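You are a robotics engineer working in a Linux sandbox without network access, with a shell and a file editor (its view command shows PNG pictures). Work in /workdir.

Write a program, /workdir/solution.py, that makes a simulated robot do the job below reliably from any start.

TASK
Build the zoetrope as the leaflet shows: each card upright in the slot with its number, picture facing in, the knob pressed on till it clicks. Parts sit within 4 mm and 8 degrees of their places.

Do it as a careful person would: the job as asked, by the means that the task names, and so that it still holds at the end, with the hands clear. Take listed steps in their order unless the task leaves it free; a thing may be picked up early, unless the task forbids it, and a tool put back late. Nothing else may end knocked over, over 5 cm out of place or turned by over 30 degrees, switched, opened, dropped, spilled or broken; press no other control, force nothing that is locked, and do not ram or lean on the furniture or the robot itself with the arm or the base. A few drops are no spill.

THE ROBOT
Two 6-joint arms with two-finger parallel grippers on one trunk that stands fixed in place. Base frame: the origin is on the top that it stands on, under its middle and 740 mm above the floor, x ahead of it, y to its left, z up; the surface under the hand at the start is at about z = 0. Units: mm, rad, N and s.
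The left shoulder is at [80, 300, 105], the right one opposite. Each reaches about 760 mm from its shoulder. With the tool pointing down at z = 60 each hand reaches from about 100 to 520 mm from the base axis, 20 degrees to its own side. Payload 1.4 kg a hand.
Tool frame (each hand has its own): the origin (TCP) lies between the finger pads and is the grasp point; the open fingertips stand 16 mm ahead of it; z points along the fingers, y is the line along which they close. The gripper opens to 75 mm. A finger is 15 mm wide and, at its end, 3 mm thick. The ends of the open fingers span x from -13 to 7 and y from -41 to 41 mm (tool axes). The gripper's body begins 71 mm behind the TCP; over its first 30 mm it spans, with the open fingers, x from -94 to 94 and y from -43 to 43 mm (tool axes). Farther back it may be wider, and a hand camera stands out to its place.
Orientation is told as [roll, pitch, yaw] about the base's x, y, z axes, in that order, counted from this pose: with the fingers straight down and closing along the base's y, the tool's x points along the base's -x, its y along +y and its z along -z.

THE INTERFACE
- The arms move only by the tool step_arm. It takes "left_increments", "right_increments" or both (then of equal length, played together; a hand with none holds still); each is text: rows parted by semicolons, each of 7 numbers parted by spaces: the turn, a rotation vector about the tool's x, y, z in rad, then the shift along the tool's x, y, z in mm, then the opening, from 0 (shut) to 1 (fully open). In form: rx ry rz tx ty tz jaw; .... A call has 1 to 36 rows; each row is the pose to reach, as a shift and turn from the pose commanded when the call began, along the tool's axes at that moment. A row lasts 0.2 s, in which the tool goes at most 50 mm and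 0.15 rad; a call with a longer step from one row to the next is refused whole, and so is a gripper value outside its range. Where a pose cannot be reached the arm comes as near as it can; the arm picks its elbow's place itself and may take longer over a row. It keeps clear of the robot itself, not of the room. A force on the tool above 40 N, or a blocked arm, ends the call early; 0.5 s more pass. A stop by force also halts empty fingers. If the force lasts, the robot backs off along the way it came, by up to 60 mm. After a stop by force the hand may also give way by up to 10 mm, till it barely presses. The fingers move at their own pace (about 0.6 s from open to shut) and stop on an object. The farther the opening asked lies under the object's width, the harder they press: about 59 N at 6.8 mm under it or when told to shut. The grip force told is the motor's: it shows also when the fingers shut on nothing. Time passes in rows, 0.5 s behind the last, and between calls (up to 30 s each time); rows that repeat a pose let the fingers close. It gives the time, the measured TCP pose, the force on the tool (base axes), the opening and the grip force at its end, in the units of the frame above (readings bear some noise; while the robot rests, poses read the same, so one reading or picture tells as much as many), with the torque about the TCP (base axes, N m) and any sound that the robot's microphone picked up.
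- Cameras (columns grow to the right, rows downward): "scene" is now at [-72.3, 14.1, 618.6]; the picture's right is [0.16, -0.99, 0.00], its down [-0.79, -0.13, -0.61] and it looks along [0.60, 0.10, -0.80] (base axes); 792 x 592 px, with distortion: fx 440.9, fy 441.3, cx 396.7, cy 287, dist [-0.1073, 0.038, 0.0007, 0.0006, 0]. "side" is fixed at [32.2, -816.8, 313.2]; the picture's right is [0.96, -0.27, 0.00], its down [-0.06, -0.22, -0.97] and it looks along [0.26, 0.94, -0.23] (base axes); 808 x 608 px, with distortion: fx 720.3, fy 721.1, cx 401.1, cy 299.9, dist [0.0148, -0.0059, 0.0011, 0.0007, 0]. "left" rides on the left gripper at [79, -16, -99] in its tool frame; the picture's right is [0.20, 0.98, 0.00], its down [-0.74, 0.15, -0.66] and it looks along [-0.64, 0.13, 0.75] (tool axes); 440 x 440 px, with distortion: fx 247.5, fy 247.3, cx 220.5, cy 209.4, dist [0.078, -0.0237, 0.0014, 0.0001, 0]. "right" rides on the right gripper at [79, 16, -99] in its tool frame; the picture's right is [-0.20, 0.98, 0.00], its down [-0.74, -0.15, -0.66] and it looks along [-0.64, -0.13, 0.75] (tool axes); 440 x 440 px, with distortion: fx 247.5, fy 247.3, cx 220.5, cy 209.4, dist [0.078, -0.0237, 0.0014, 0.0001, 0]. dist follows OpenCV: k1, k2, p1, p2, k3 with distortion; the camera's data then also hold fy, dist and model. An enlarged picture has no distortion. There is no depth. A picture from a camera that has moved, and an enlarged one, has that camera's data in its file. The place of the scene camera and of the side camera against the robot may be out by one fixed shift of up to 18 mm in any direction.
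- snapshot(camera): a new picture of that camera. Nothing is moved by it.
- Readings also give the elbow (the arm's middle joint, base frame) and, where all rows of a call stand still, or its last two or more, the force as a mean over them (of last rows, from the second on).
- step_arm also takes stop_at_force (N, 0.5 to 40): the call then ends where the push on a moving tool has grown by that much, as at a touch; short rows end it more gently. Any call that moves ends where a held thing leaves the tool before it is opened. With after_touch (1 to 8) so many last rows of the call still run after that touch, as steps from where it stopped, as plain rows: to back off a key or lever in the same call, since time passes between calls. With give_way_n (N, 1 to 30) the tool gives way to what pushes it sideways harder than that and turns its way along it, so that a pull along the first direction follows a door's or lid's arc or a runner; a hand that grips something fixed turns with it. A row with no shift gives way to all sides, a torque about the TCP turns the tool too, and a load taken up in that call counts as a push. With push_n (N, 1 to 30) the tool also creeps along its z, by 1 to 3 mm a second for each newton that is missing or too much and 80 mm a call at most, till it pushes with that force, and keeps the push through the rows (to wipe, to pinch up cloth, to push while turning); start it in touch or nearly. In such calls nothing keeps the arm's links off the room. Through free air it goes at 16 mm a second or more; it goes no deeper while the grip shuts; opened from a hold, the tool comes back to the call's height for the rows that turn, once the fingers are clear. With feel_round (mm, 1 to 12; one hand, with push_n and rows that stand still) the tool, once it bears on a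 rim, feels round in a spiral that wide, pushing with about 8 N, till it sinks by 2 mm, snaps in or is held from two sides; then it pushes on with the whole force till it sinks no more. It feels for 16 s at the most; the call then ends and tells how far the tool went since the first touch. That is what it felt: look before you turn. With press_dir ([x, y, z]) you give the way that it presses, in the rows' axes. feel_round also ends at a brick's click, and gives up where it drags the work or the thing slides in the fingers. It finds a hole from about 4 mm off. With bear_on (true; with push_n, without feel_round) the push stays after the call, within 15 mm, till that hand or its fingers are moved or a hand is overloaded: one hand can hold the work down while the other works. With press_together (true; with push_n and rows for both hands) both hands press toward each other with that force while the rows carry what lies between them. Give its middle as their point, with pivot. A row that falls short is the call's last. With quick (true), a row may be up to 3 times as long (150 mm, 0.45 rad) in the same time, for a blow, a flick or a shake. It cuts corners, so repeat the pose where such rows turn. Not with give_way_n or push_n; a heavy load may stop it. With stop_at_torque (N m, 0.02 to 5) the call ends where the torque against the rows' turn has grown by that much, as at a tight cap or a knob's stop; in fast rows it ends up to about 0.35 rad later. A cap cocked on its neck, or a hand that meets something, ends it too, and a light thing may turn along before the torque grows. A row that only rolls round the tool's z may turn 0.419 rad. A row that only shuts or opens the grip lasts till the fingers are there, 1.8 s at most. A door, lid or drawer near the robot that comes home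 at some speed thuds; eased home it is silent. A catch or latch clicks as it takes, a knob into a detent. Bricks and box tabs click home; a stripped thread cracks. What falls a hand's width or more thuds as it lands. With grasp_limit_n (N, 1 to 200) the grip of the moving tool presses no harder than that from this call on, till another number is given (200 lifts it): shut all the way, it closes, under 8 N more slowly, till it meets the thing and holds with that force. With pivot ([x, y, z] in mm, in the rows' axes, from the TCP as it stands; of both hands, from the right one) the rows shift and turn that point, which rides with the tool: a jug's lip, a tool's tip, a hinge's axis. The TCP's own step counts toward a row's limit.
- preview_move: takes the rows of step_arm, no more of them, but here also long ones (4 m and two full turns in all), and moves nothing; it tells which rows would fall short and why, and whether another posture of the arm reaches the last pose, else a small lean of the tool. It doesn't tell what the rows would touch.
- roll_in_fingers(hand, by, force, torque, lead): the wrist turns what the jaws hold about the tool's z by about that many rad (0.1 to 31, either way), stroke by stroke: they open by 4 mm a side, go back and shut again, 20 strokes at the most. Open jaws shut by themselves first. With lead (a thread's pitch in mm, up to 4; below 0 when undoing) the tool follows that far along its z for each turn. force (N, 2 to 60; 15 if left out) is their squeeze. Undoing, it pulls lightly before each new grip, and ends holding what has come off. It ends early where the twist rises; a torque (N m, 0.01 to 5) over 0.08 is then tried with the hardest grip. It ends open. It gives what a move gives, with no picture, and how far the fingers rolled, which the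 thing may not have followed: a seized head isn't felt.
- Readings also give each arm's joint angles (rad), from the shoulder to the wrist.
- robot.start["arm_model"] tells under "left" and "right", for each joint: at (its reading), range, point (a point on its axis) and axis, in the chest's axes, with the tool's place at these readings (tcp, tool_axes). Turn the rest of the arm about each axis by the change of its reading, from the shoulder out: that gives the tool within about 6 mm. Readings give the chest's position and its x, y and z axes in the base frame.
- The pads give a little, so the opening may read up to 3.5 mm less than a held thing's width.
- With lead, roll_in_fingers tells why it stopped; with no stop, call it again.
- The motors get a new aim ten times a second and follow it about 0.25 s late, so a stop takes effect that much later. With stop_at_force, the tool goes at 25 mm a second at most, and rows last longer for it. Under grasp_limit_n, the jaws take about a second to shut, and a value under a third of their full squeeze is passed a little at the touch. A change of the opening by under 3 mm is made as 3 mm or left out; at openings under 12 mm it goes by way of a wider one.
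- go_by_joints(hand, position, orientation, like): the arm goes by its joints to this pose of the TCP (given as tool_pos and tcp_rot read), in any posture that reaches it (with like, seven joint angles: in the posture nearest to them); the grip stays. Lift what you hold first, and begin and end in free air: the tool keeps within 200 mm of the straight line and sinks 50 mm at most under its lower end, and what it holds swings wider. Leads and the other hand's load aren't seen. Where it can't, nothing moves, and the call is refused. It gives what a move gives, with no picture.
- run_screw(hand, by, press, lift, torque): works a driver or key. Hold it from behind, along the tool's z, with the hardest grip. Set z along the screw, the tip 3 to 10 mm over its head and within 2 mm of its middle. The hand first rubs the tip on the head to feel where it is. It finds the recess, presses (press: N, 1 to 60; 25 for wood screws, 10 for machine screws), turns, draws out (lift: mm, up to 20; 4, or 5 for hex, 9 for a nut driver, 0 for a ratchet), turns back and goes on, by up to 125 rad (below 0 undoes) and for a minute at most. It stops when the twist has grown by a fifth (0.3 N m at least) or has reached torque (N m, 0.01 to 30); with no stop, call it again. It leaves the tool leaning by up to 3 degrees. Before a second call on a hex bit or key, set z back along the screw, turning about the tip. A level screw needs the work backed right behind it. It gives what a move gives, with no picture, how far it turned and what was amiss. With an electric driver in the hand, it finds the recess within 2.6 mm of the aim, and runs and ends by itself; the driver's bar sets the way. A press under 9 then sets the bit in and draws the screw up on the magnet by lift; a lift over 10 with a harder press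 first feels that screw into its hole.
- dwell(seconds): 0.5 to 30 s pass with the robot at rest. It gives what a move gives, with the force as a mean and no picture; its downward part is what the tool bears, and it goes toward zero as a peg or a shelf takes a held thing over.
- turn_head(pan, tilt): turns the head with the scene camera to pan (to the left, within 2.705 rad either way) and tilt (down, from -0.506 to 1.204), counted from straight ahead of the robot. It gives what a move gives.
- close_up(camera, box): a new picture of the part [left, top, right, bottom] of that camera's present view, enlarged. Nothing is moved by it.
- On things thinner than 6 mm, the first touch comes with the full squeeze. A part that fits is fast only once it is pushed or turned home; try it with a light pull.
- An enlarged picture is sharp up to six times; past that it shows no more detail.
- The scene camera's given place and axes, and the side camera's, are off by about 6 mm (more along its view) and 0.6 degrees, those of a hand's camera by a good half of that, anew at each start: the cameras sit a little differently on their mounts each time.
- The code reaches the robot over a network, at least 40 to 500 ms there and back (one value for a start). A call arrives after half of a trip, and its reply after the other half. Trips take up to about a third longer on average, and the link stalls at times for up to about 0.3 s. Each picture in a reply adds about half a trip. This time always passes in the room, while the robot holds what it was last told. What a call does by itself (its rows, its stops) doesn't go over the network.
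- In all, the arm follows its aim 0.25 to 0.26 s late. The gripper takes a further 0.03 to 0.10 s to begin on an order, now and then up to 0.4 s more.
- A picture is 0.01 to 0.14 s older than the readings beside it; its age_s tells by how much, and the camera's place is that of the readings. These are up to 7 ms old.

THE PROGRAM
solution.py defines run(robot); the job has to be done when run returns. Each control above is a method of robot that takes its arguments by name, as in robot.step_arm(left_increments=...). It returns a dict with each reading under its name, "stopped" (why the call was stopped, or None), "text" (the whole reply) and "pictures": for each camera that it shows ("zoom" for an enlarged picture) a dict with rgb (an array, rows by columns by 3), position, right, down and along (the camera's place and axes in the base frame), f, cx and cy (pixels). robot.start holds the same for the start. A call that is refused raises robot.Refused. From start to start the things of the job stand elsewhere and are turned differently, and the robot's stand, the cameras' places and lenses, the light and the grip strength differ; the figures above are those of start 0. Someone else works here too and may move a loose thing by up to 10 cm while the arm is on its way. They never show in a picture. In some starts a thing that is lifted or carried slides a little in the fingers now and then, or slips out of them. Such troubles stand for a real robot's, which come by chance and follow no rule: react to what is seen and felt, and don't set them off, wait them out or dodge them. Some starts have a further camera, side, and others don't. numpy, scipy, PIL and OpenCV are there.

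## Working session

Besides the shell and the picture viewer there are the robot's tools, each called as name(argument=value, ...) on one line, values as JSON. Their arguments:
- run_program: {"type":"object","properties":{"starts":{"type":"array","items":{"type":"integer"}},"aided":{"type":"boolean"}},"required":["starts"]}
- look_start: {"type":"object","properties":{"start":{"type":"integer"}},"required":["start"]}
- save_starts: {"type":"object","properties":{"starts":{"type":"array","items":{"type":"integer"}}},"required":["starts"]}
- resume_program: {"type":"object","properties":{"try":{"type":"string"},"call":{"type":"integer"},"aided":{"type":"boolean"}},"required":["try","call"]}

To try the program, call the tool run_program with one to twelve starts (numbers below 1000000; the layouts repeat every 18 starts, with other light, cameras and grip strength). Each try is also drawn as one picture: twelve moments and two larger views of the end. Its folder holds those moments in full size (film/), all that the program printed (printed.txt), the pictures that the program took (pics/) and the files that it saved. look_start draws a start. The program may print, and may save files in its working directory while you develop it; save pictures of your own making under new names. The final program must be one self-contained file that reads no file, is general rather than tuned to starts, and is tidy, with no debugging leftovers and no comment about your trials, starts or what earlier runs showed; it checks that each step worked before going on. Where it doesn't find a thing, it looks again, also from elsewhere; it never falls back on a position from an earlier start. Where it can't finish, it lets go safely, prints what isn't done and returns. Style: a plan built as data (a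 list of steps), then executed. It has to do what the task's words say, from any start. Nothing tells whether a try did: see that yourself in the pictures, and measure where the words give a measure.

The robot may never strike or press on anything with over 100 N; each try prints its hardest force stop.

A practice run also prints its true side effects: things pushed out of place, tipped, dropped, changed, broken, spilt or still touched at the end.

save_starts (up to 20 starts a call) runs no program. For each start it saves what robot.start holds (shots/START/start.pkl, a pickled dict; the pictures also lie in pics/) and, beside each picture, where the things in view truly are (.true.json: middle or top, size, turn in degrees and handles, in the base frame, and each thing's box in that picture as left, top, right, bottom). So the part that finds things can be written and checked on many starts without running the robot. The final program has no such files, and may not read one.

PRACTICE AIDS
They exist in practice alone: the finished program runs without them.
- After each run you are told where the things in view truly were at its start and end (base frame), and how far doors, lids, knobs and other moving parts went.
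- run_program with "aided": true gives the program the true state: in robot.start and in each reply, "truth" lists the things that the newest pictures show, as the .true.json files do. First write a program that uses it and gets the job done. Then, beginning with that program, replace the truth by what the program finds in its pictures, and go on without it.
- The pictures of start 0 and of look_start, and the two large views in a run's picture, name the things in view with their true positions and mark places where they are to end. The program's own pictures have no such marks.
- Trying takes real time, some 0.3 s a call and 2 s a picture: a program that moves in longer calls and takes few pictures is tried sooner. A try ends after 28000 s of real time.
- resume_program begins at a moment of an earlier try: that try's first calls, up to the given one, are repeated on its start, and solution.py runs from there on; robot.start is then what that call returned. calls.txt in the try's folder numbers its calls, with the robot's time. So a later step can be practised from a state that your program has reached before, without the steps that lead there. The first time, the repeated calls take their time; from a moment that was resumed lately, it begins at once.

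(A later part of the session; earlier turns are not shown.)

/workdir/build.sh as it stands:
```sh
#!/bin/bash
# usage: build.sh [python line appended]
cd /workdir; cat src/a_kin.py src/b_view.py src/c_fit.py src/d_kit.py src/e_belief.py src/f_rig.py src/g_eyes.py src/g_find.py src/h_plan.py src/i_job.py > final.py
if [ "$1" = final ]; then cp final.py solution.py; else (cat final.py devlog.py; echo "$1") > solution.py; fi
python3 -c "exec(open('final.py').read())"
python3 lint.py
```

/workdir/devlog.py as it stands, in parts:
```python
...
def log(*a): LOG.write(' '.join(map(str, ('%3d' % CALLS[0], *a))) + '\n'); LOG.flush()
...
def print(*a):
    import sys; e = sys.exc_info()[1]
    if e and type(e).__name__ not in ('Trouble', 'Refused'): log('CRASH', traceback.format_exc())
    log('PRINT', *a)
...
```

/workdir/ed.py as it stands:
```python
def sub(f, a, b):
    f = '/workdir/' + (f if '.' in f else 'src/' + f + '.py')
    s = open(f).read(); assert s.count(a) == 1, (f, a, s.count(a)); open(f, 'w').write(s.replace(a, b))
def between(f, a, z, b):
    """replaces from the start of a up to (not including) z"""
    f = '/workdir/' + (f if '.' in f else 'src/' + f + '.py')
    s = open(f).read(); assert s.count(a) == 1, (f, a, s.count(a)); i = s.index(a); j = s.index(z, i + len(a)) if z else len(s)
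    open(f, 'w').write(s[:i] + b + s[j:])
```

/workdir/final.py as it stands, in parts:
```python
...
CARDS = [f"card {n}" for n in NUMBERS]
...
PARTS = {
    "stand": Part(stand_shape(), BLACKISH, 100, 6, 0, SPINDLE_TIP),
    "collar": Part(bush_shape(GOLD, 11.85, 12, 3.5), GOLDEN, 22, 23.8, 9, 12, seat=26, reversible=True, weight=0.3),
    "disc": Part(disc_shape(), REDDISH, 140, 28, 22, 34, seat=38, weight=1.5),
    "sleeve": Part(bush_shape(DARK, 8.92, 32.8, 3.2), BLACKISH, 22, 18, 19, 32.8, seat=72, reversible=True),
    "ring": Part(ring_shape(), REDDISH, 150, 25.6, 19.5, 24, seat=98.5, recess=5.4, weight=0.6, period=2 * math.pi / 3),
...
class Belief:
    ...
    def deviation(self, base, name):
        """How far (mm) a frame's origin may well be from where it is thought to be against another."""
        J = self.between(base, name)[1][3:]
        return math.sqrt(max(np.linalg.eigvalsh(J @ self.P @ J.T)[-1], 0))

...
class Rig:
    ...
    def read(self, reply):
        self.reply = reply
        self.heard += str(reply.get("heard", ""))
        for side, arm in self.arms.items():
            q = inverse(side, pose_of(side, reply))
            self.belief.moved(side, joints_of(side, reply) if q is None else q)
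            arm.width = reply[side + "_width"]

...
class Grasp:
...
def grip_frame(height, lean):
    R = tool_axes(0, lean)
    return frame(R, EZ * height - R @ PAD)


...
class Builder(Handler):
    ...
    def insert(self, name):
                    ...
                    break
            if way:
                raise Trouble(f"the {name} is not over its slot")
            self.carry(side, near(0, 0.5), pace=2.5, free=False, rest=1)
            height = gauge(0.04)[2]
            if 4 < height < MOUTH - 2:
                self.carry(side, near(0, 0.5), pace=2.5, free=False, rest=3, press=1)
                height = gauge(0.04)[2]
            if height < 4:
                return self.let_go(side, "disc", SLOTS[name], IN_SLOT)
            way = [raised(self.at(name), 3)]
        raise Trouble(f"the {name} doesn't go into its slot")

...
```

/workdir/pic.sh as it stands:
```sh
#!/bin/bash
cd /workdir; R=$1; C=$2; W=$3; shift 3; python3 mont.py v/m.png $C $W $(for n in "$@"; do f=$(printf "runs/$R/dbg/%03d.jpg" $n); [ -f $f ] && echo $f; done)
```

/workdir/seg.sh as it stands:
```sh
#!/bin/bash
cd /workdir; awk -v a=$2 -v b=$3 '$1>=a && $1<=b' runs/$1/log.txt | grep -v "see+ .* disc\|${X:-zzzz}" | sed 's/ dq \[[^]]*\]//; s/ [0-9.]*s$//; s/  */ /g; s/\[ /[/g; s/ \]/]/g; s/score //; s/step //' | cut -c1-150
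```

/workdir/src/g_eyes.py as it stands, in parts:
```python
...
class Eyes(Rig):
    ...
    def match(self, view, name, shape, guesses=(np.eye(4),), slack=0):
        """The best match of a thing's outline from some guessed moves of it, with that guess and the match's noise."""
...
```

View /workdir/v/m.png

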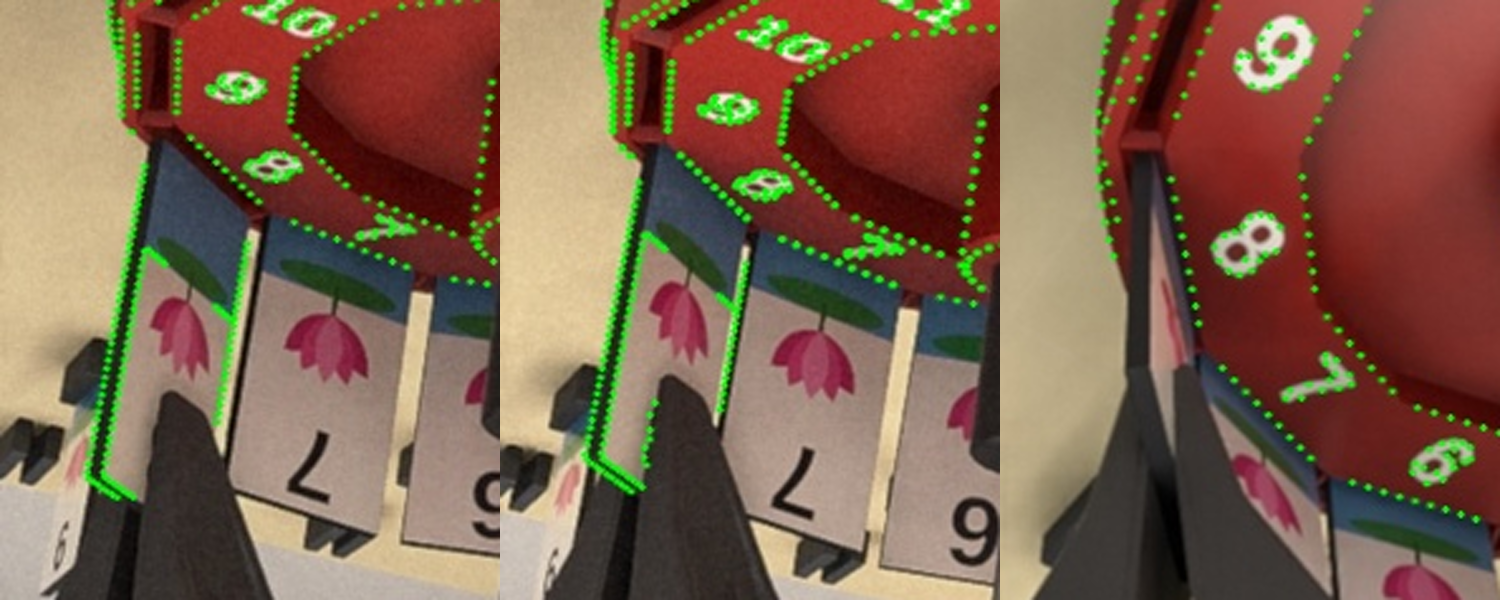

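```bash
cd /workdir && cat > t2.py <<'E'
import re, glob, numpy as np
rows=[]
for f in sorted(glob.glob('runs/03[3-9]*/log.txt')):
    if '035_start7457' in f: continue
    prev=None; lean=None; down=False
    for l in open(f):
        m = re.match(r'\s*(\d+) PICK card \d+ .* lean (\d+)', l)
        if m: lean=int(m.group(2)); prev=None; k=0
        m = re.match(r'\s*(\d+)\s+drive \w+ by \[([^\]]*)\].* F \[([^\]]*)\]', l)
        if m: dz=float(m.group(2).split()[2]); Fz=float(m.group(3).split(',')[2])
        m = re.match(r'\s*(\d+)\s+rel (card \d+) \[([^\]]*)\].* ([\d.]+)$', l)
        if m:
            p=[float(x) for x in m.group(3).split()]
            if prev and dz<-8 and abs(prev[2]+dz-0.5)<1: rows.append((f.split('/')[1], int(m.group(1)), m.group(2), lean, k, prev, p, Fz, float(m.group(4)))); k+=1
            prev=p
print(len(rows), np.histogram([r[6][2] for r in rows],[-5,0,1,2,3,4,5,6,7,8,9,10,20])[0])
print('dev', np.percentile([r[8] for r in rows],[50,80,90,97,100]))
for r in rows:
    if r[6][2]>4 and r[4]==0: print(*r)
E
python3 t2.py; sed -n 40,50p src/h_plan.py; sed -n 296,330p src/h_plan.py
```

```text
589 [119 259 110  37  10   3   5   1   4  11  19  11]
dev [0.44   0.534  0.732  1.3716 4.37  ]
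033_start63 448 card 9 25 0 [0.3, -0.1, 13.1] [0.9, -2.9, 10.6] 11.8 0.45
033_start74 478 card 10 35 0 [-0.8, 0.5, 13.6] [-0.6, -0.4, 10.4] 11.4 0.73
033_start75 334 card 7 25 0 [0.9, -0.1, 13.1] [0.5, -1.5, 10.4] 14.0 0.46
033_start76 163 card 1 25 0 [-1.0, -0.7, 11.7] [0.4, -1.2, 9.2] 11.2 0.41
033_start76 306 card 5 30 0 [0.3, -0.8, 13.5] [2.2, -2.0, 9.5] 9.1 0.42
033_start76 522 card 11 25 0 [-1.7, 0.3, 13.6] [-3.1, 1.6, 10.2] 12.3 0.74
034_start78 456 card 9 0 0 [-0.1, -0.3, 11.8] [0.0, -0.4, 4.7] 8.6 0.5
034_start80 275 card 5 30 0 [-0.7, -0.7, 13.3] [1.0, -1.4, 10.3] 10.2 0.44
034_start80 477 card 11 30 0 [-0.5, -0.4, 11.3] [0.7, 1.5, 10.5] 11.3 0.95
034_start81 158 card 1 20 0 [0.0, -0.5, 14.2] [-1.7, 0.9, 9.1] 15.3 0.49
034_start81 474 card 10 20 0 [-1.0, 0.7, 13.1] [-1.3, 1.8, 8.8] 10.6 0.44
034_start83 631 card 12 35 0 [-1.8, -1.2, 12.0] [-1.0, 0.0, 7.5] 9.0 0.42
034_start85 190 card 2 20 0 [-0.0, -0.7, 11.6] [-0.6, -1.7, 9.1] 14.2 0.38
034_start85 808 card 9 15 0 [-0.3, 0.6, 13.5] [-0.8, 1.5, 9.5] 9.9 0.43
034_start87 332 card 5 30 0 [-0.5, 0.7, 11.8] [0.4, 1.8, 8.5] 5.8 0.43
034_start87 373 card 6 20 0 [1.1, -0.6, 12.9] [1.4, -2.0, 10.5] 11.2 0.39
035_start10745 495 card 11 25 0 [0.1, 0.9, 12.9] [-0.5, 2.8, 8.4] 12.8 0.48
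035_start21893 225 card 3 25 0 [-0.9, 0.6, 12.4] [-0.5, 0.6, 9.7] 11.1 0.37
035_start21893 261 card 4 15 0 [-0.8, -0.0, 13.1] [-0.7, -1.3, 10.0] 14.3 0.48
035_start21893 332 card 6 25 0 [0.3, 0.6, 11.4] [-0.5, 1.5, 8.5] 9.3 0.59
035_start3046 192 card 2 25 0 [0.8, 0.4, 10.4] [0.1, 2.2, 8.7] 9.2 0.48
035_start3046 389 card 8 20 0 [0.6, 0.5, 13.4] [0.2, 0.2, 9.3] 10.5 1.18
035_start32964 390 card 8 0 0 [0.8, -0.6, 11.9] [-0.3, 0.5, 5.3] 12.3 0.73
035_start32964 589 card 9 0 0 [0.2, 0.1, 13.6] [0.0, -0.1, 5.7] 9.0 0.41
037_start101 349 card 4 20 0 [-0.9, 0.6, 13.2] [-0.7, 1.1, 9.8] 4.1 0.92
037_start101 620 card 12 20 0 [-0.8, -0.5, 12.5] [-0.2, -1.2, 9.2] 10.1 0.48
037_start1111 237 card 4 0 0 [-1.0, -0.3, 13.4] [-0.8, -2.2, 9.7] 19.0 0.42
037_start1111 397 card 8 20 0 [-0.9, 0.6, 11.5] [-1.3, -0.1, 9.4] 9.1 0.43
037_start202 270 card 4 10 0 [-0.6, 0.7, 13.1] [-0.2, -0.1, 4.2] -1.5 0.46
037_start202 491 card 10 20 0 [-0.4, 0.7, 11.2] [-0.6, 2.2, 8.6] 10.4 0.4
037_start303 243 card 4 20 0 [-0.6, 0.1, 12.6] [-2.7, -0.5, 9.6] 5.9 2.83
037_start303 339 card 5 30 0 [0.6, -0.5, 14.0] [1.8, -1.9, 9.7] 9.8 0.43
037_start303 484 card 9 30 0 [-0.2, -0.8, 13.3] [1.8, -1.6, 9.1] 12.8 0.44
037_start404 271 card 4 20 0 [-0.5, -0.4, 13.6] [1.1, -2.1, 10.6] 9.0 0.91
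037_start404 395 card 7 25 0 [0.7, 0.1, 14.0] [-0.8, 0.1, 10.4] 12.4 0.45
037_start404 503 card 9 25 0 [0.2, -0.2, 12.1] [0.4, -1.7, 9.8] 5.1 0.4
037_start606 304 card 5 25 0 [-1.2, -0.0, 13.7] [0.8, -2.2, 10.2] 11.2 0.38
037_start808 355 card 6 20 0 [-0.1, -0.3, 12.0] [0.3, -1.8, 9.6] 11.2 0.38
037_start909 558 card 12 25 0 [0.2, 0.7, 13.2] [-1.1, 1.6, 9.7] 15.9 0.52
def grip_frame(height, lean):
    R = tool_axes(0, lean)
    return frame(R, EZ * height - R @ PAD)


def plain_grasps(name, side):
    """The grasps by which a part can be built in, each with its turn about the part's axis and its lean."""
    for lean, turn in product(LEANS, ROUND[6::12] if name in CARDS else ROUND):
        yield Grasp(name, side, turn @ grip_frame(PARTS[name].grip, lean), cost=2 * lean ** 2), turn, lean


        return None

    def watch_from(self, side, point, busy):
        """Puts a hand where its camera sees a point from beside the other hand, and is clear of its `busy` poses."""
        worker = other(side)
        postures = [q for q in (self.belief.joints_for(worker, T) for T in busy) if q is not None]
        postures += [(a + b) / 2 for a, b in zip(postures, postures[1:])]
        arm = points_of(body for q in (None, *postures) for body in self.arm_bodies(worker, q))
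        cloud, mount = self.obstacles(["board"]), self.belief.place[side + " camera"]
        own_view = bearing(point - apply(busy[-1], self.belief.place[worker + " camera"][:3, 3]))

        def cost(T):
            strain, sight = self.strain(side, T, FULL_OPENING, cloud), point - apply(T, mount[:3, 3])
            if strain == math.inf or not 0.95 < unit(sight) @ (T @ mount)[:3, 2]:
                return math.inf
            apart = gap(self.arm_bodies(side, self.belief.joints_for(side, T))[:4], arm, 100)
            angle = abs(wrap(bearing(sight) - own_view, math.pi))
            return strain / 2 + (100 / max(apart, 1)) ** 2 + 2 * (angle - 1.15) ** 2 + norm(sight) / 200 - 2 * unit(sight)[2]

        best = min((T for _, T in self.viewpoints([side], point, (-0.6, -0.3, 0, 0.3, 0.6), (0.35, 0.55), (290, 350, 420))), key=cost)
        if cost(best) > 14:
            self.park(side)
        elif cost(self.at(side)) > cost(best) + 0.8 or math.dist(self.at(side + " camera")[:3, 3], point) < 260:
            self.travel(side, best, FULL_OPENING)
```

```bash
cd /workdir && cat >> t2.py <<'E'
print('----')
for lean in range(0,50,5):
    r=[x for x in rows if x[3]==lean and x[4]==0]
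    if r: print(lean, len(r), np.percentile([x[6][2] for x in r],[50,80,90]).round(1), np.percentile([x[7] for x in r],[50,80,90]).round(1))
E
python3 t2.py | sed -n '/----/,$p'; grep -n "^LEANS" src/*.py
```

```text
----
0 23 [0.7 2.3 5.2] [1.9 5.7 8.9]
10 60 [0.4 1.1 1.7] [1.6 2.  2.2]
15 55 [0.2 1.  1.8] [1.7 2.3 2.6]
20 141 [0.3 1.7 2.8] [1.5 2.3 3.1]
25 113 [0.5 2.  7.5] [1.7 2.4 4.8]
30 92 [0.4 1.8 2.7] [1.6 2.3 3.2]
35 32 [0.4 1.6 2. ] [1.7 2.9 3.3]
40 12 [0.7 1.4 1.4] [1.3 2.4 2.6]
45 7 [0.1 1.6 1.9] [2.4 3.  3.3]
src/h_plan.py:5:LEANS = np.radians([-30, -20, -10, 0, 10, 15, 20, 25, 30, 35, 40, 45, 55, 60, 65, 75, 90, 105, 120])
```

```bash
cd /workdir && cat > e.py <<'E'
exec(open('ed.py').read())
sub('h_plan', '''        yield Grasp(name, side, turn @ grip_frame(PARTS[name].grip, lean), cost=2 * lean ** 2), turn, lean''',
'''        grazing = name in CARDS and lean < 0.1          # an upright finger's flank comes close to the next card
        yield Grasp(name, side, turn @ grip_frame(PARTS[name].grip, lean), cost=2 * lean ** 2 + 2.5 * grazing), turn, lean''')
sub('i_job', '''            if height < 4:
''', '''            if height < max(4, 6.8 - belief.deviation("disc", name)):
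''')
E
python3 e.py; ./build.sh ""; ./seg.sh 035_start2017 669 683 | cut -c1-130;  ./seg.sh 035_start2017 693 703 | cut -c1-130; ./pic.sh 035_start2017 3 480 674 678 682 695 699 703
```

```text
unused: [] lines 2709 longest 152
669 see right card 4 0.90/0.87 n 179 sur 0.3 [1. -0.4 -0.1] [-0. 1. 1.5]
669 in hand [2.3 -0.5 1.5] r[-1.4 -0.9 -1.4]
669 MEET card 4 ('left', np.float64(12.3), '[250.7 -161.2 250.3] r[-93.9 -7.2 55.6]')
670 drive right by [95.7 -139.2 210.8] short [0.2 1.2 -1.5] F [0.2, 0.8, 0.9] w 31.7
671 see right card 4 0.76/0.76 n 179 sur 0.0 [0.1 -0. -0.1] [-0.1 0.1 -0.1]
672 see scene card 4 0.85/0.78 n 172 sur 0.4 [-0.2 -0.7 -0.4] [-0.4 0.1 0.2]
673 drive left by [55.3 -724.5 12.3] short [2. -3.2 -5.4] F [1.2, 3.6, -0.1] w 18.9
674 see left card 4 0.94/0.90 n 143 sur 0.4 [0.3 1.2 3.2] [-0.1 -0.1 -0.2]
674 see left board nothing
675 drive left by [31.5 -28.2 6.5] short [-3.3 -4.3 -5.7] F [-1.7, 3.7, -0.8] w 18.9
676 see left card 4 0.93/0.67 n 156 sur 0.8 [0.3 1. -0.7] [0.2 0.1 0.]
676 see left board nothing
677 drive left by [-3. -3.2 -6.2] short [-0.8 -3.2 -2.7] F [0.5, 1.9, -0.3] w 18.9
678 see left card 4 0.95/0.93 n 138 sur 22.3 [-1.9 -0.8 0.8] [-0.1 -0.2 -0.2]
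678 see left board nothing
679 drive left by [-2.3 -3.9 -2.1] short [-2.1 -3. -5.5] F [-0.9, 1.1, -1.1] w 18.9
680 see left card 4 0.94/0.68 n 156 sur 1.4 [-0.2 0.3 -0.4] [0. 0.1 -0.1]
680 see left board nothing
681 drive left by [-2.1 -2.7 -5.7] short [-1.6 -3.8 -3.7] F [-0.2, -2.8, -1.3] w 18.9
682 see left card 4 0.94/0.75 n 155 sur 1.4 [-0.5 0.1 0.1] [-0.1 0.1 -0.1]
682 see left board nothing
682 PRINT see that all the cards stand upright in their slots: the fingers don't get round the card 4 that way
683 drive left by [-29.4 25.7 -8.9] short [-1.7 -3.6 -3.8] F [2.0, -1.9, 2.4] w 18.9
694 drive left by [48.7 -727.4 -76.9] short [0.1 0. -7.8] F [0.6, 1.9, -0.9] w 19.2
695 see left card 4 0.88/0.84 n 153 sur 1.8 [2.1 1.7 0.7] [0.2 1.1 -0.3]
695 see left board nothing
696 drive left by [32.2 -24.9 -2.7] short [-2.7 -2.9 -7.6] F [-0.8, 1.6, -0.3] w 19.2
697 see left card 4 0.80/0.65 n 157 sur 1.0 [-0.2 0.6 -0.9] [0. 0.3 -0.4]
697 see left board nothing
698 drive left by [-2.5 -2.2 -8.3] short [-2.3 -4.2 -4.1] F [-0.5, 1.0, 2.1] w 19.2
699 see left card 4 0.88/0.75 n 155 sur 0.3 [-0.1 0.1 0.1] [0. 0.1 0.]
699 see left board nothing
700 drive left by [-2.4 -4.1 -3.9] short [-2.2 -2.4 -6.8] F [-1.0, 4.4, 2.2] w 19.2
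701 see left card 4 0.82/0.45 n 155 sur 2.8 [0. -0.6 0.1] [0.1 -0.1 -0.]
701 see left board nothing
702 drive left by [-2.2 -2.9 -6.8] short [-2. -3.4 -7.8] F [0.2, -1.4, -0.8] w 19.2
703 see left card 4 0.81/0.49 n 154 sur 0.2 [-0. -0.1 -0.] [-0. 0. -0.2]
703 see left board nothing
703 PRINT see that all the cards stand upright in their slots: the fingers don't get round the card 4 that way
```

View /workdir/v/m.png

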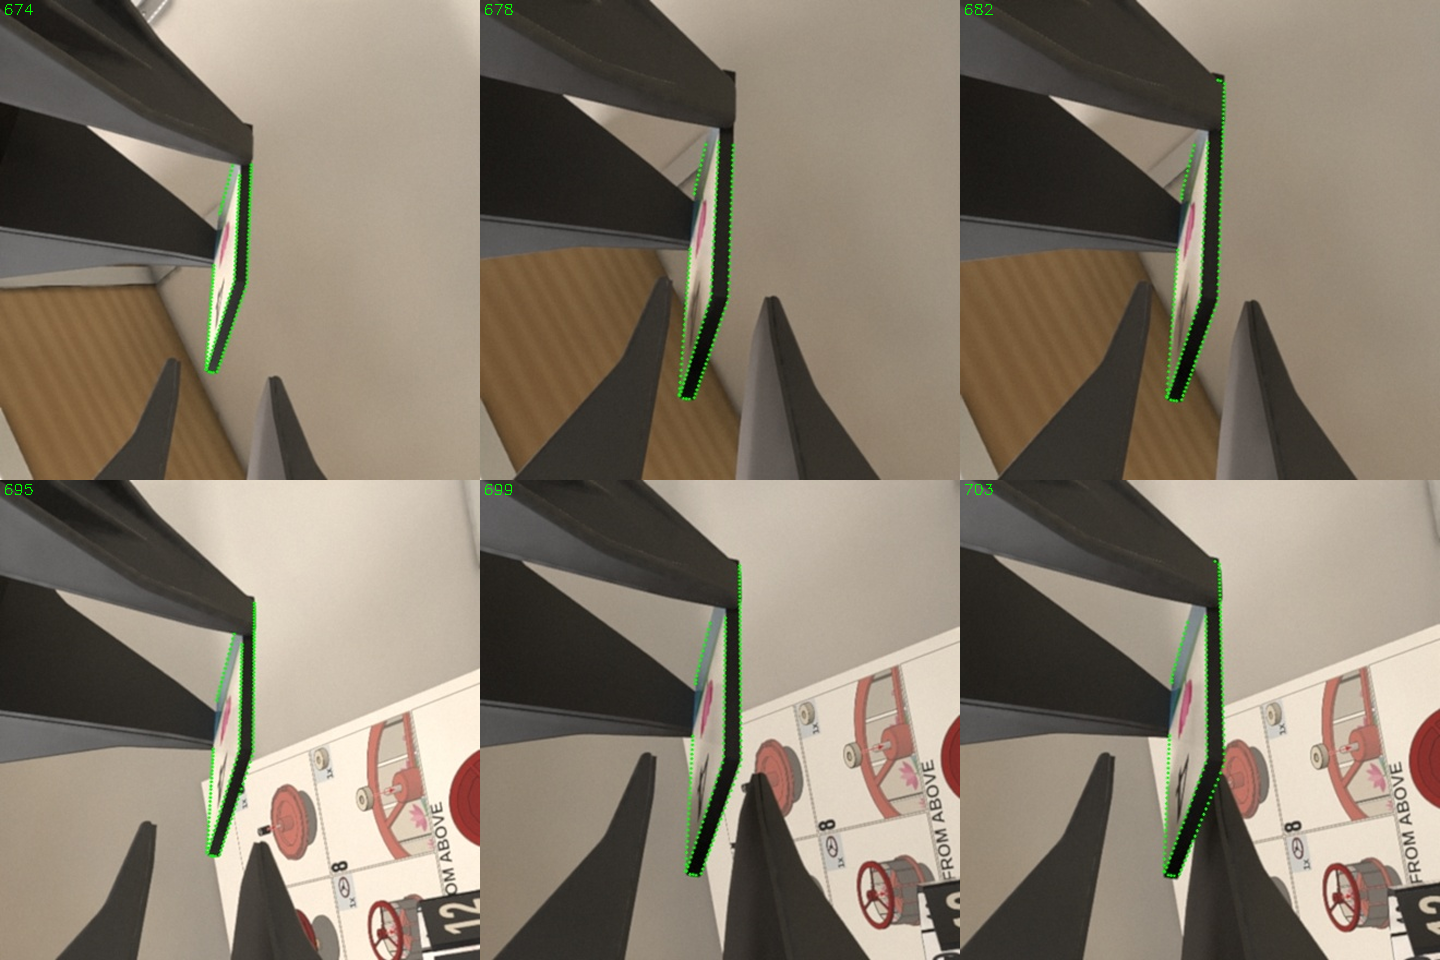

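```bash
cd /workdir && ls && cat build.sh && wc -l src/* && grep -n "def " src/f_rig* && grep -n "def reach_round" -A60 src/i_job*
```

```text
bak
build.sh
devlog.py
e.py
e1.py
e2.py
e3.py
e4.py
ed.py
final.py
ins.py
lg.sh
lint.py
mont.py
off.py
pic.sh
pics
probe.py
runs
seg.sh
shots
solution.py
src
start0
sum.sh
t1.py
t10.py
t100.py
t11.py
t12.py
t13.py
t14.py
t15.py
t16.py
t17.py
t18.py
t19.py
t2.py
t20.py
t3.py
t4.py
t40.py
t41.py
t5.py
t6.py
t7.py
t8.py
t9.py
v
x1.py
x2.py
x3.py
x4.py
x5.py
x6.py
xlib.py
#!/bin/bash
# usage: build.sh [python line appended]
cd /workdir; cat src/a_kin.py src/b_view.py src/c_fit.py src/d_kit.py src/e_belief.py src/f_rig.py src/g_eyes.py src/g_find.py src/h_plan.py src/i_job.py > final.py
if [ "$1" = final ]; then cp final.py solution.py; else (cat final.py devlog.py; echo "$1") > solution.py; fi
python3 -c "exec(open('final.py').read())"
python3 lint.py
   154 src/a_kin.py
   246 src/b_view.py
   121 src/c_fit.py
   251 src/d_kit.py
   118 src/e_belief.py
   262 src/f_rig.py
   176 src/g_eyes.py
   335 src/g_find.py
   320 src/h_plan.py
   726 src/i_job.py
  2709 total
17:def joint_margin(q):
21:def stride(A, B):
27:def paced(side, path, pace):
36:def drawn_back(side, q, level, back):
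47:def points_of(bodies):
51:def gap(bodies, cloud, least=40.0):
63:    def __init__(self, side):
68:    def row(self, T):
76:    def __init__(self, robot):
93:    def read(self, reply):
101:    def holder(self, name):
104:    def empty_hands(self):
109:    def arm_bodies(self, side, q=None, width=None):
119:    def things(self, but=()):
122:    def obstacles(self, but=()):
125:    def floor(self, X, margin=0.0):
132:    def headroom(self, bodies, margin=1.5):
136:    def own_room(self, side, q, width, shift=0.0):
146:    def room(self, side, q, cloud, width, shy_of=NOTHING):
155:    def take_aim(self, side, rise=0.0):
163:    def ease_off(self, side):
170:    def drive(self, side, path, pace=34.0, jaw=None, free=True, rest=None, press=0.0, start=None):
190:    def send(self, side, poses, **options):
203:    def grip(self, side, jaw, **options):
208:    def line(self, side, *goals, **options):
218:    def route(self, side, goal, jaw):
224:        def clear(q, margin):
237:    def travel(self, side, T, jaw=None, **options):
251:    def travel_to_best(self, poses, cost):
260:    def park(self, side, **options):
39:    def reach_round(self, grasp, seen_by):
40-        """Brings the open fingers round a part, by sight. False if the part isn't there."""
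41-        name, side, fingers = grasp.name, grasp.side, hand_shape(grasp.opening)
42-        _, across, ahead = (self.at(name) @ grasp.tool)[:3, :3].T
43-        away = -ahead if self.holder(name) else unit(EZ - across[2] * across)
44-
45-        def over(height):
46-            T = self.at(name) @ grasp.tool
47-            return frame(None, away * (height + np.clip(0.7 - self.headroom([(T, fingers)]), 0, 2.5))) @ T
48-
49-        pads = apply(over(0), PAD)
50-        body = apply(self.at(name), np.vstack([circle(PARTS[name].width / 2, z) for z in (0, PARTS[name].height)]))
51-        clear = max(((body - pads) @ away).max(), self.spindle_over(pads)) + 11
52-        self.travel(side, over(clear + 18), grasp.opening)
53-        idle = max(self.reply[side + "_ft_force"][2], 0)
54-        for stage in range(5):
55-            if name not in self.look(side, *seen_by, frame_by=None if "disc" in seen_by else apply(self.at(name), PARTS[name].shape.cloud)):
56-                return False
57-            miss = (np.abs(apply(inv(self.at(side)) @ over(0), PAD) - PAD) / (2.0, 1.5, 3.0 if grasp.width == CARD_THICK else 1.3)).max()
58-            last = stage == 4 or self.reply[side + "_ft_force"][2] > idle + 9
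59-            if miss < 1 + 1.5 * last:
60-                return True
61-            if last or self.headroom([(over(0), fingers)]) < -1:
62-                raise Trouble(f"the fingers don't get round the {name} that way")
63-            if stage:
64-                self.line(side, over(0), pace=12 if miss > 5 else 5, free=False)
65-            elif self.belief.deviation(side, name) < 2.5:
66-                self.line(side, over(clear), over(0), pace=14, free=False)
67-            else:
68-                self.line(side, over(clear), pace=14)
69-
70-    def reach_for(self, grasp):
71-        name = grasp.name
72-        if not self.reach_round(grasp, ["disc", name] if self.belief.parent[name] == "disc" else [name, "board"]):
73-            self.miss(name, "is not where it was")
74-
75-    def take(self, grasp):
76-        """Shuts a hand on a part."""
77-        name, side, belief = grasp.name, grasp.side, self.belief
78-        self.reach_for(grasp)
79-        for press in (2, 0.5, -1):
80-            if grasp.by_edges:
81-                self.line(side, raised(self.at(name) @ grasp.tool, -press), pace=3, free=False, rest=2)
82-            self.grip(side, 0, grasp_limit_n=LIGHT_GRIP if grasp.by_edges else GRIP_FORCE)
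83-            if self.arms[side].width < grasp.width + 0.5:
84-                break
85-        if abs(self.arms[side].width + 1.2 - grasp.width) > min(3, grasp.width / 2):
86-            self.astray = not grasp.by_edges
87-            self.miss(name, "was missed")
88-        giver, self.arms[side].held, self.arms[side].held_width = self.holder(name), name, grasp.width
89-        belief.attach(name, side)
90-        belief.loosen(name, doubt_of(0.04, 1.0) * (6 if grasp.by_edges else 1))
91-        if giver:
92-            self.open_hand(giver)
93-
94-    def pick(self, name, grasp):
95-        side = grasp.side
96-        if grasp.turned_over:
97-            self.belief.shift(name, other_way_up(name))
98-        self.failed_grasps.append((side, self.at(name) @ grasp.tool))
99-        self.stand_by(side, [raised(T, rise) @ grasp.tool for T, rise in ((self.at(name), 0), (self.at(name), 60), (grasp.goal, 100), (grasp.goal, 0))])
```

```bash
cd /workdir && cat src/f_rig*
```

```text
# ---------------------------------------------------------------- moving

NOTHING = np.zeros((0, 3))
PARKED = {side: frame(tool_axes(1.35 * s, 0.6), (134, 630 * s, 240)) for side, s in SIDES.items()}
# The fixed parts of the robot as rods (end, end, radius): the mast, its foot, and each arm's plate and base.
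TRUNK = [((36, 0, 0), (-154, 0, 450), 40), ((-2, 0, 0), (-2, 0, 15), 56),
         *(((60, 225 * s, 27), (60, 375 * s, 27), 42) for s in (-1, 1)), *(((60, 300 * s, 20), (60, 300 * s, 100), 55) for s in (-1, 1))]
SPARE_ROOM = 4.0


class Trouble(Exception):
    """Something did not go as it should."""


def joint_margin(q):
    return -1.0 if q is None else float(min((q - Q_LOW).min(), (Q_HIGH - q).min()))


def stride(A, B):
    """The length of a move in mm, a turn counting by its arc at 330 mm."""
    step = inv(A) @ B
    return max(norm(step[:3, 3]), 330 * norm(rotvec(step[:3, :3])))


def paced(side, path, pace):
    """A joint path cut into rows of at most `pace` mm, with a gentle start and end."""
    poses = [forward(side, q) for q in path]
    way = np.cumsum([0] + [stride(A, B) / pace + 1e-6 for A, B in zip(poses, poses[1:])])
    speeds = np.ones(math.ceil(way[-1]) + 1)
    speeds[[0, -1]] = 0.5
    return np.array([np.interp(np.cumsum(speeds) / speeds.sum() * way[-1], way, joint) for joint in np.transpose(path)]).T


def drawn_back(side, q, level, back):
    """A posture like q, with the hand at least at a height and nearer to the shoulder."""
    T = forward(side, q)
    T = raised(T, max(0, level - T[2, 3]))
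    for pull in range(back, 400, 30):
        new = inverse(side, frame(None, -pull * rot(EZ * q[0])[:, 0]) @ T)
        if new is not None:
            return np.clip(new, Q_LOW + 0.03, Q_HIGH - 0.03)
    return q


def points_of(bodies):
    return np.vstack([NOTHING] + [apply(T, shape.cloud) for T, shape in bodies])


def gap(bodies, cloud, least=40.0):
    for T, shape in bodies:
        X = cloud - apply(T, shape.middle)
        X = apply(inv(T), cloud[dots(X, X) < (shape.radius + max(least, 0)) ** 2])
        if len(X):
            least = min(least, *(solid.distance(X).min() for solid in shape.solids))
    return least


class Arm:
    """One arm's last orders and readings, and what its joints lag by."""

    def __init__(self, side):
        self.side, self.camera, self.held, self.held_width = side, camera_shape(side), None, 0.0
        self.aim, self.in_step, self.jaw, self.width = None, False, FULL_OPENING, FULL_OPENING
        self.sag, self.friction = np.zeros(6), np.array([1.5, 3.5, 3.5, 9, 7, 8]) / 1000

    def row(self, T):
        step = inv(self.aim) @ T
        return " ".join(f"{v:.5f}" for v in (*rotvec(step[:3, :3]), *step[:3, 3], self.jaw / FULL_OPENING))


class Rig:
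    """The robot's arms and cameras, tied to the belief."""

    def __init__(self, robot):
        self.robot, self.belief, self.lenses, self.heard = robot, Belief(), {}, ""
        self.arms, self.spare_room = {side: Arm(side) for side in SIDES}, SPARE_ROOM
        self.at = self.belief.at
        for camera in CAMERAS:
            picture = robot.start["pictures"].get(camera) or robot.snapshot(camera=camera)["pictures"][camera]
            self.lenses[camera] = (*lens_of(picture), np.array(picture["rgb"].shape[1::-1]))
            if camera in SIDES:
                pose = pose_of(camera, robot.start)
                self.belief.put_arm(camera, inverse(camera, pose), inv(pose) @ camera_frame(picture))
                self.arms[camera].aim = pose
            else:
                self.belief.put("mast", None, frame(), doubt_of(0, 9))
                self.belief.put("head", "mast", camera_frame(picture))
                self.belief.put("scene camera", "head", frame(), doubt_of(0.012, (5, 5, 8)))
        self.read(robot.start)

    def read(self, reply):
        self.reply = reply
        self.heard += str(reply.get("heard", ""))
        for side, arm in self.arms.items():
            q = inverse(side, pose_of(side, reply))
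            self.belief.moved(side, joints_of(side, reply) if q is None else q)
            arm.width = reply[side + "_width"]

    def holder(self, name):
        return next((side for side, arm in self.arms.items() if arm.held == name), None)

    def empty_hands(self):
        return [side for side, arm in self.arms.items() if not arm.held]

    # Room

    def arm_bodies(self, side, q=None, width=None):
        """Hand, camera, wrist, forearm, upper arm and base, as (frame, shape)."""
        belief, arm = self.belief, self.arms[side]
        *points, T = links(side, (belief.joints[side] if q is None else q) + belief.offsets[side])
        foot = belief.place[side + " foot"] @ frame(None, -FOOT[side])
        hand = foot @ T @ belief.place[side + " wrist"] @ belief.place[side]
        limbs = [(foot @ pointing(a, b), shape) for a, b, shape in zip(points, points[1:], LINKS)]
        fingers = hand_shape(round(arm.width if width is None else width, 1))
        return [(hand, fingers), (hand, arm.camera), *limbs[::-1], (frame(None, FOOT[side] * (1, 1, 0)), ARM_BASE)]

    def things(self, but=()):
        return [(self.at(name), shape) for name, shape in self.belief.shape.items() if name not in but]

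    def obstacles(self, but=()):
        return points_of(self.things(but))

    def floor(self, X, margin=0.0):
        if "board" not in self.belief.shape:
            return np.zeros(np.shape(X)[:-1])
        board = self.at("board")
        over = (np.abs(apply(inv(board), X)[..., :2]) < BOARD_HALF + margin).all(-1)
        return board[2, 3] - BOARD_THICK * ~over

    def headroom(self, bodies, margin=1.5):
        X = points_of(bodies)
        return float((X[:, 2] - self.floor(X, margin)).min())

    def own_room(self, side, q, width, shift=0.0):
        """How much nearer the robot would let a hand come to its own body."""
        shoulder, elbow, wrist, cross, T = links(side, q)
        balls = hand_balls(side, round(width))
        X = np.vstack([apply(T, balls[:, :3]), cross, np.linspace(wrist, elbow, 8)[:3]])[:, None] + shift
        starts, ends, radii = map(np.array, zip(*TRUNK, (shoulder, elbow, 46), (FOOT[other(side)], FOOT[other(side)] + UPPER * EZ, 85)))
        along = np.clip(dots(X - starts, ends - starts) / dots(ends - starts, ends - starts), 0, 1)[..., None]
        apart = (np.linalg.norm(X - starts - along * (ends - starts), axis=-1) - radii).min(1)
        return float((apart - (*balls[:, 3], 51, 43, 36, 36)).min()) - self.spare_room

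    def room(self, side, q, cloud, width, shy_of=NOTHING):
        """The clearance of an arm and its load in a posture; it keeps twice as far from the points that it is shy of."""
        bodies, held = self.arm_bodies(side, q, width)[:4], self.arms[side].held
        if held:
            bodies.append((bodies[0][0] @ self.belief.place[held], self.belief.shape[held]))
        return min(gap(bodies, cloud), gap(bodies, shy_of, 80) / 2, self.headroom(bodies), 2 * self.own_room(side, q, width))

    # Moving

    def take_aim(self, side, rise=0.0):
        """Orders a pose outright, since rows count from the last order, which is unknown at first and after a stop."""
        q = self.belief.joints[side]
        T = forward(side, drawn_back(side, q, forward(side, q)[2, 3] + rise, 0))
        angles = Rotation.from_matrix(T[:3, :3] @ DOWN).as_euler("xyz")
        self.read(self.robot.go_by_joints(hand=side, position=T[:3, 3].tolist(), orientation=angles.tolist()))
        self.arms[side].aim, self.arms[side].in_step = T, True

    def ease_off(self, side):
        """Takes a hand a little away from the robot's body, if it is as near to it as it may come."""
        arm, q = self.arms[side], self.belief.joints[side]
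        if self.own_room(side, q, arm.width) < 5:
            shift = max(circle(8, 6), key=lambda shift: self.own_room(side, q, arm.width, shift))
            self.send(side, [frame(None, shift) @ arm.aim] * 2)

    def drive(self, side, path, pace=34.0, jaw=None, free=True, rest=None, press=0.0, start=None):
        """Follows a joint path, making up for the joints' friction, lateness and load; at its end it may press down (N)."""
        arm, way, poses = self.arms[side], np.zeros(6), []
        arm.jaw = arm.jaw if jaw is None or arm.held else jaw
        start = self.belief.joints[side] if start is None else start
        rows = paced(side, [start, *path], pace)
        rest = (3 if pace > 10 else 1) if rest is None else rest
        rows = np.vstack([start, rows] + [rows[-1]] * (rest + 1))
        weight = PARTS[arm.held].weight if arm.held else 0.0
        for before, q, after in zip(rows, rows[1:], rows[2:]):
            way = np.clip(way + (q - before) / 0.0008, -1, 1)
            load = give(side, q, PAD, EZ * (weight - press * (q == before).all()))
            aim = q + arm.sag + arm.friction * way + LATENESS * (after - before) / 2 + load
            poses.append(forward(side, np.clip(aim, Q_LOW, Q_HIGH)))
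        self.send(side, poses)
        if free and self.reply[side + "_ft_force"][2] < 6:
            miss = np.clip(rows[-1] - self.belief.joints[side], -0.008, 0.008) * (np.abs(way) == 1)
            arm.sag += 0.3 * miss
            arm.friction = np.clip(arm.friction + 0.12 * miss * way, 0, 0.03)

    def send(self, side, poses, **options):
        arm, rows = self.arms[side], []
        for A, B in zip([arm.aim, *poses], poses):
            n = math.ceil(stride(A, B) / 48 + 1e-6)
            rows += [blend(A, B, (k + 1) / n) for k in range(n)]
        while rows:
            call, rows = rows[:36], rows[36:]
            self.read(self.robot.step_arm(**{side + "_increments": "; ".join(map(arm.row, call))}, **options))
            arm.aim = call[-1]
            if self.reply["stopped"] or "out of reach" in self.reply["text"]:
                arm.aim, arm.in_step = pose_of(side, self.reply), False
                raise Trouble(f"the {side} arm stopped: {self.reply['stopped'] or 'out of reach'}")

    def grip(self, side, jaw, **options):
        arm = self.arms[side]
        arm.jaw = jaw
        self.send(side, [arm.aim] * 2, **options)

    def line(self, side, *goals, **options):
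        """Takes the hand along straight lines through true poses."""
        poses, path = (self.at(side), *goals), []
        for A, B in zip(poses, poses[1:]):
            n = math.ceil(stride(A, B) / 8 + 0.01)
            path += [self.belief.joints_for(side, blend(A, B, (k + 1) / n)) for k in range(n)]
        if min(map(joint_margin, path)) < -0.05:
            raise Trouble(f"the {side} arm can't reach")
        self.drive(side, path, **options)

    def route(self, side, goal, jaw):
        """The shortest of some joint paths, rising ever higher, that keeps clear of everything."""
        start, arm = self.belief.joints[side], self.arms[side]
        about = (self.obstacles([arm.held]), arm.width if jaw is None or arm.held else jaw, points_of(self.arm_bodies(other(side))))
        ends = [(forward(side, q)[:3, 3], self.room(side, q, *about)) for q in (start, goal)]

        def clear(q, margin):
            p = forward(side, q)[:3, 3]
            return self.room(side, q, *about) > min(margin, *(room - 3 + margin * math.dist(p, end) / 200 for end, room in ends))

        top = max(end[2] for end, _ in ends)
        detours = sorted(product((0, 40, 90, 150, 220), (0, 70, 150)), key=sum)
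        for margin, (rise, back) in product((25, 12), [(-1000, 0), *detours, *product((-60, -130), (0, -60))]):
            stops = [start, drawn_back(side, start, top + rise, back), drawn_back(side, goal, top + rise, back), goal]
            path = [q for a, b in zip(stops, stops[1:]) for q in np.linspace(a, b, math.ceil(norm(b - a) / 0.05) + 1)[1:]]
            if all(clear(q, margin) for q in path[2::4] + path):
                return path + [goal]
        return None

    def travel(self, side, T, jaw=None, **options):
        goal = self.belief.joints_for(side, T)
        if joint_margin(goal) < -0.1:
            raise Trouble(f"the {side} arm can't reach")
        goal = np.clip(goal, Q_LOW + 0.02, Q_HIGH - 0.02)
        crowded = not self.arms[other(side)].held and gap(self.arm_bodies(side, goal), points_of(self.arm_bodies(other(side)))) < 35
        path = not crowded and self.route(side, goal, jaw)
        if not path and T is not PARKED[side]:
            self.park(other(side))
            path = self.route(side, goal, jaw)
        if not path:
            raise Trouble(f"the {side} arm has no clear way")
        self.drive(side, path, jaw=jaw, **options)

    def travel_to_best(self, poses, cost):
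        """Takes an open hand to the cheapest of some (hand, pose). Gives that hand."""
        costs = [cost(*pose) for pose in poses]
        if min(costs, default=math.inf) == math.inf:
            raise Trouble("there is no room for a hand to look from")
        side, T = poses[np.argmin(costs)]
        self.travel(side, T, FULL_OPENING)
        return side

    def park(self, side, **options):
        if stride(PARKED[side], self.at(side)) > 40:
            self.travel(side, PARKED[side], **options)
```

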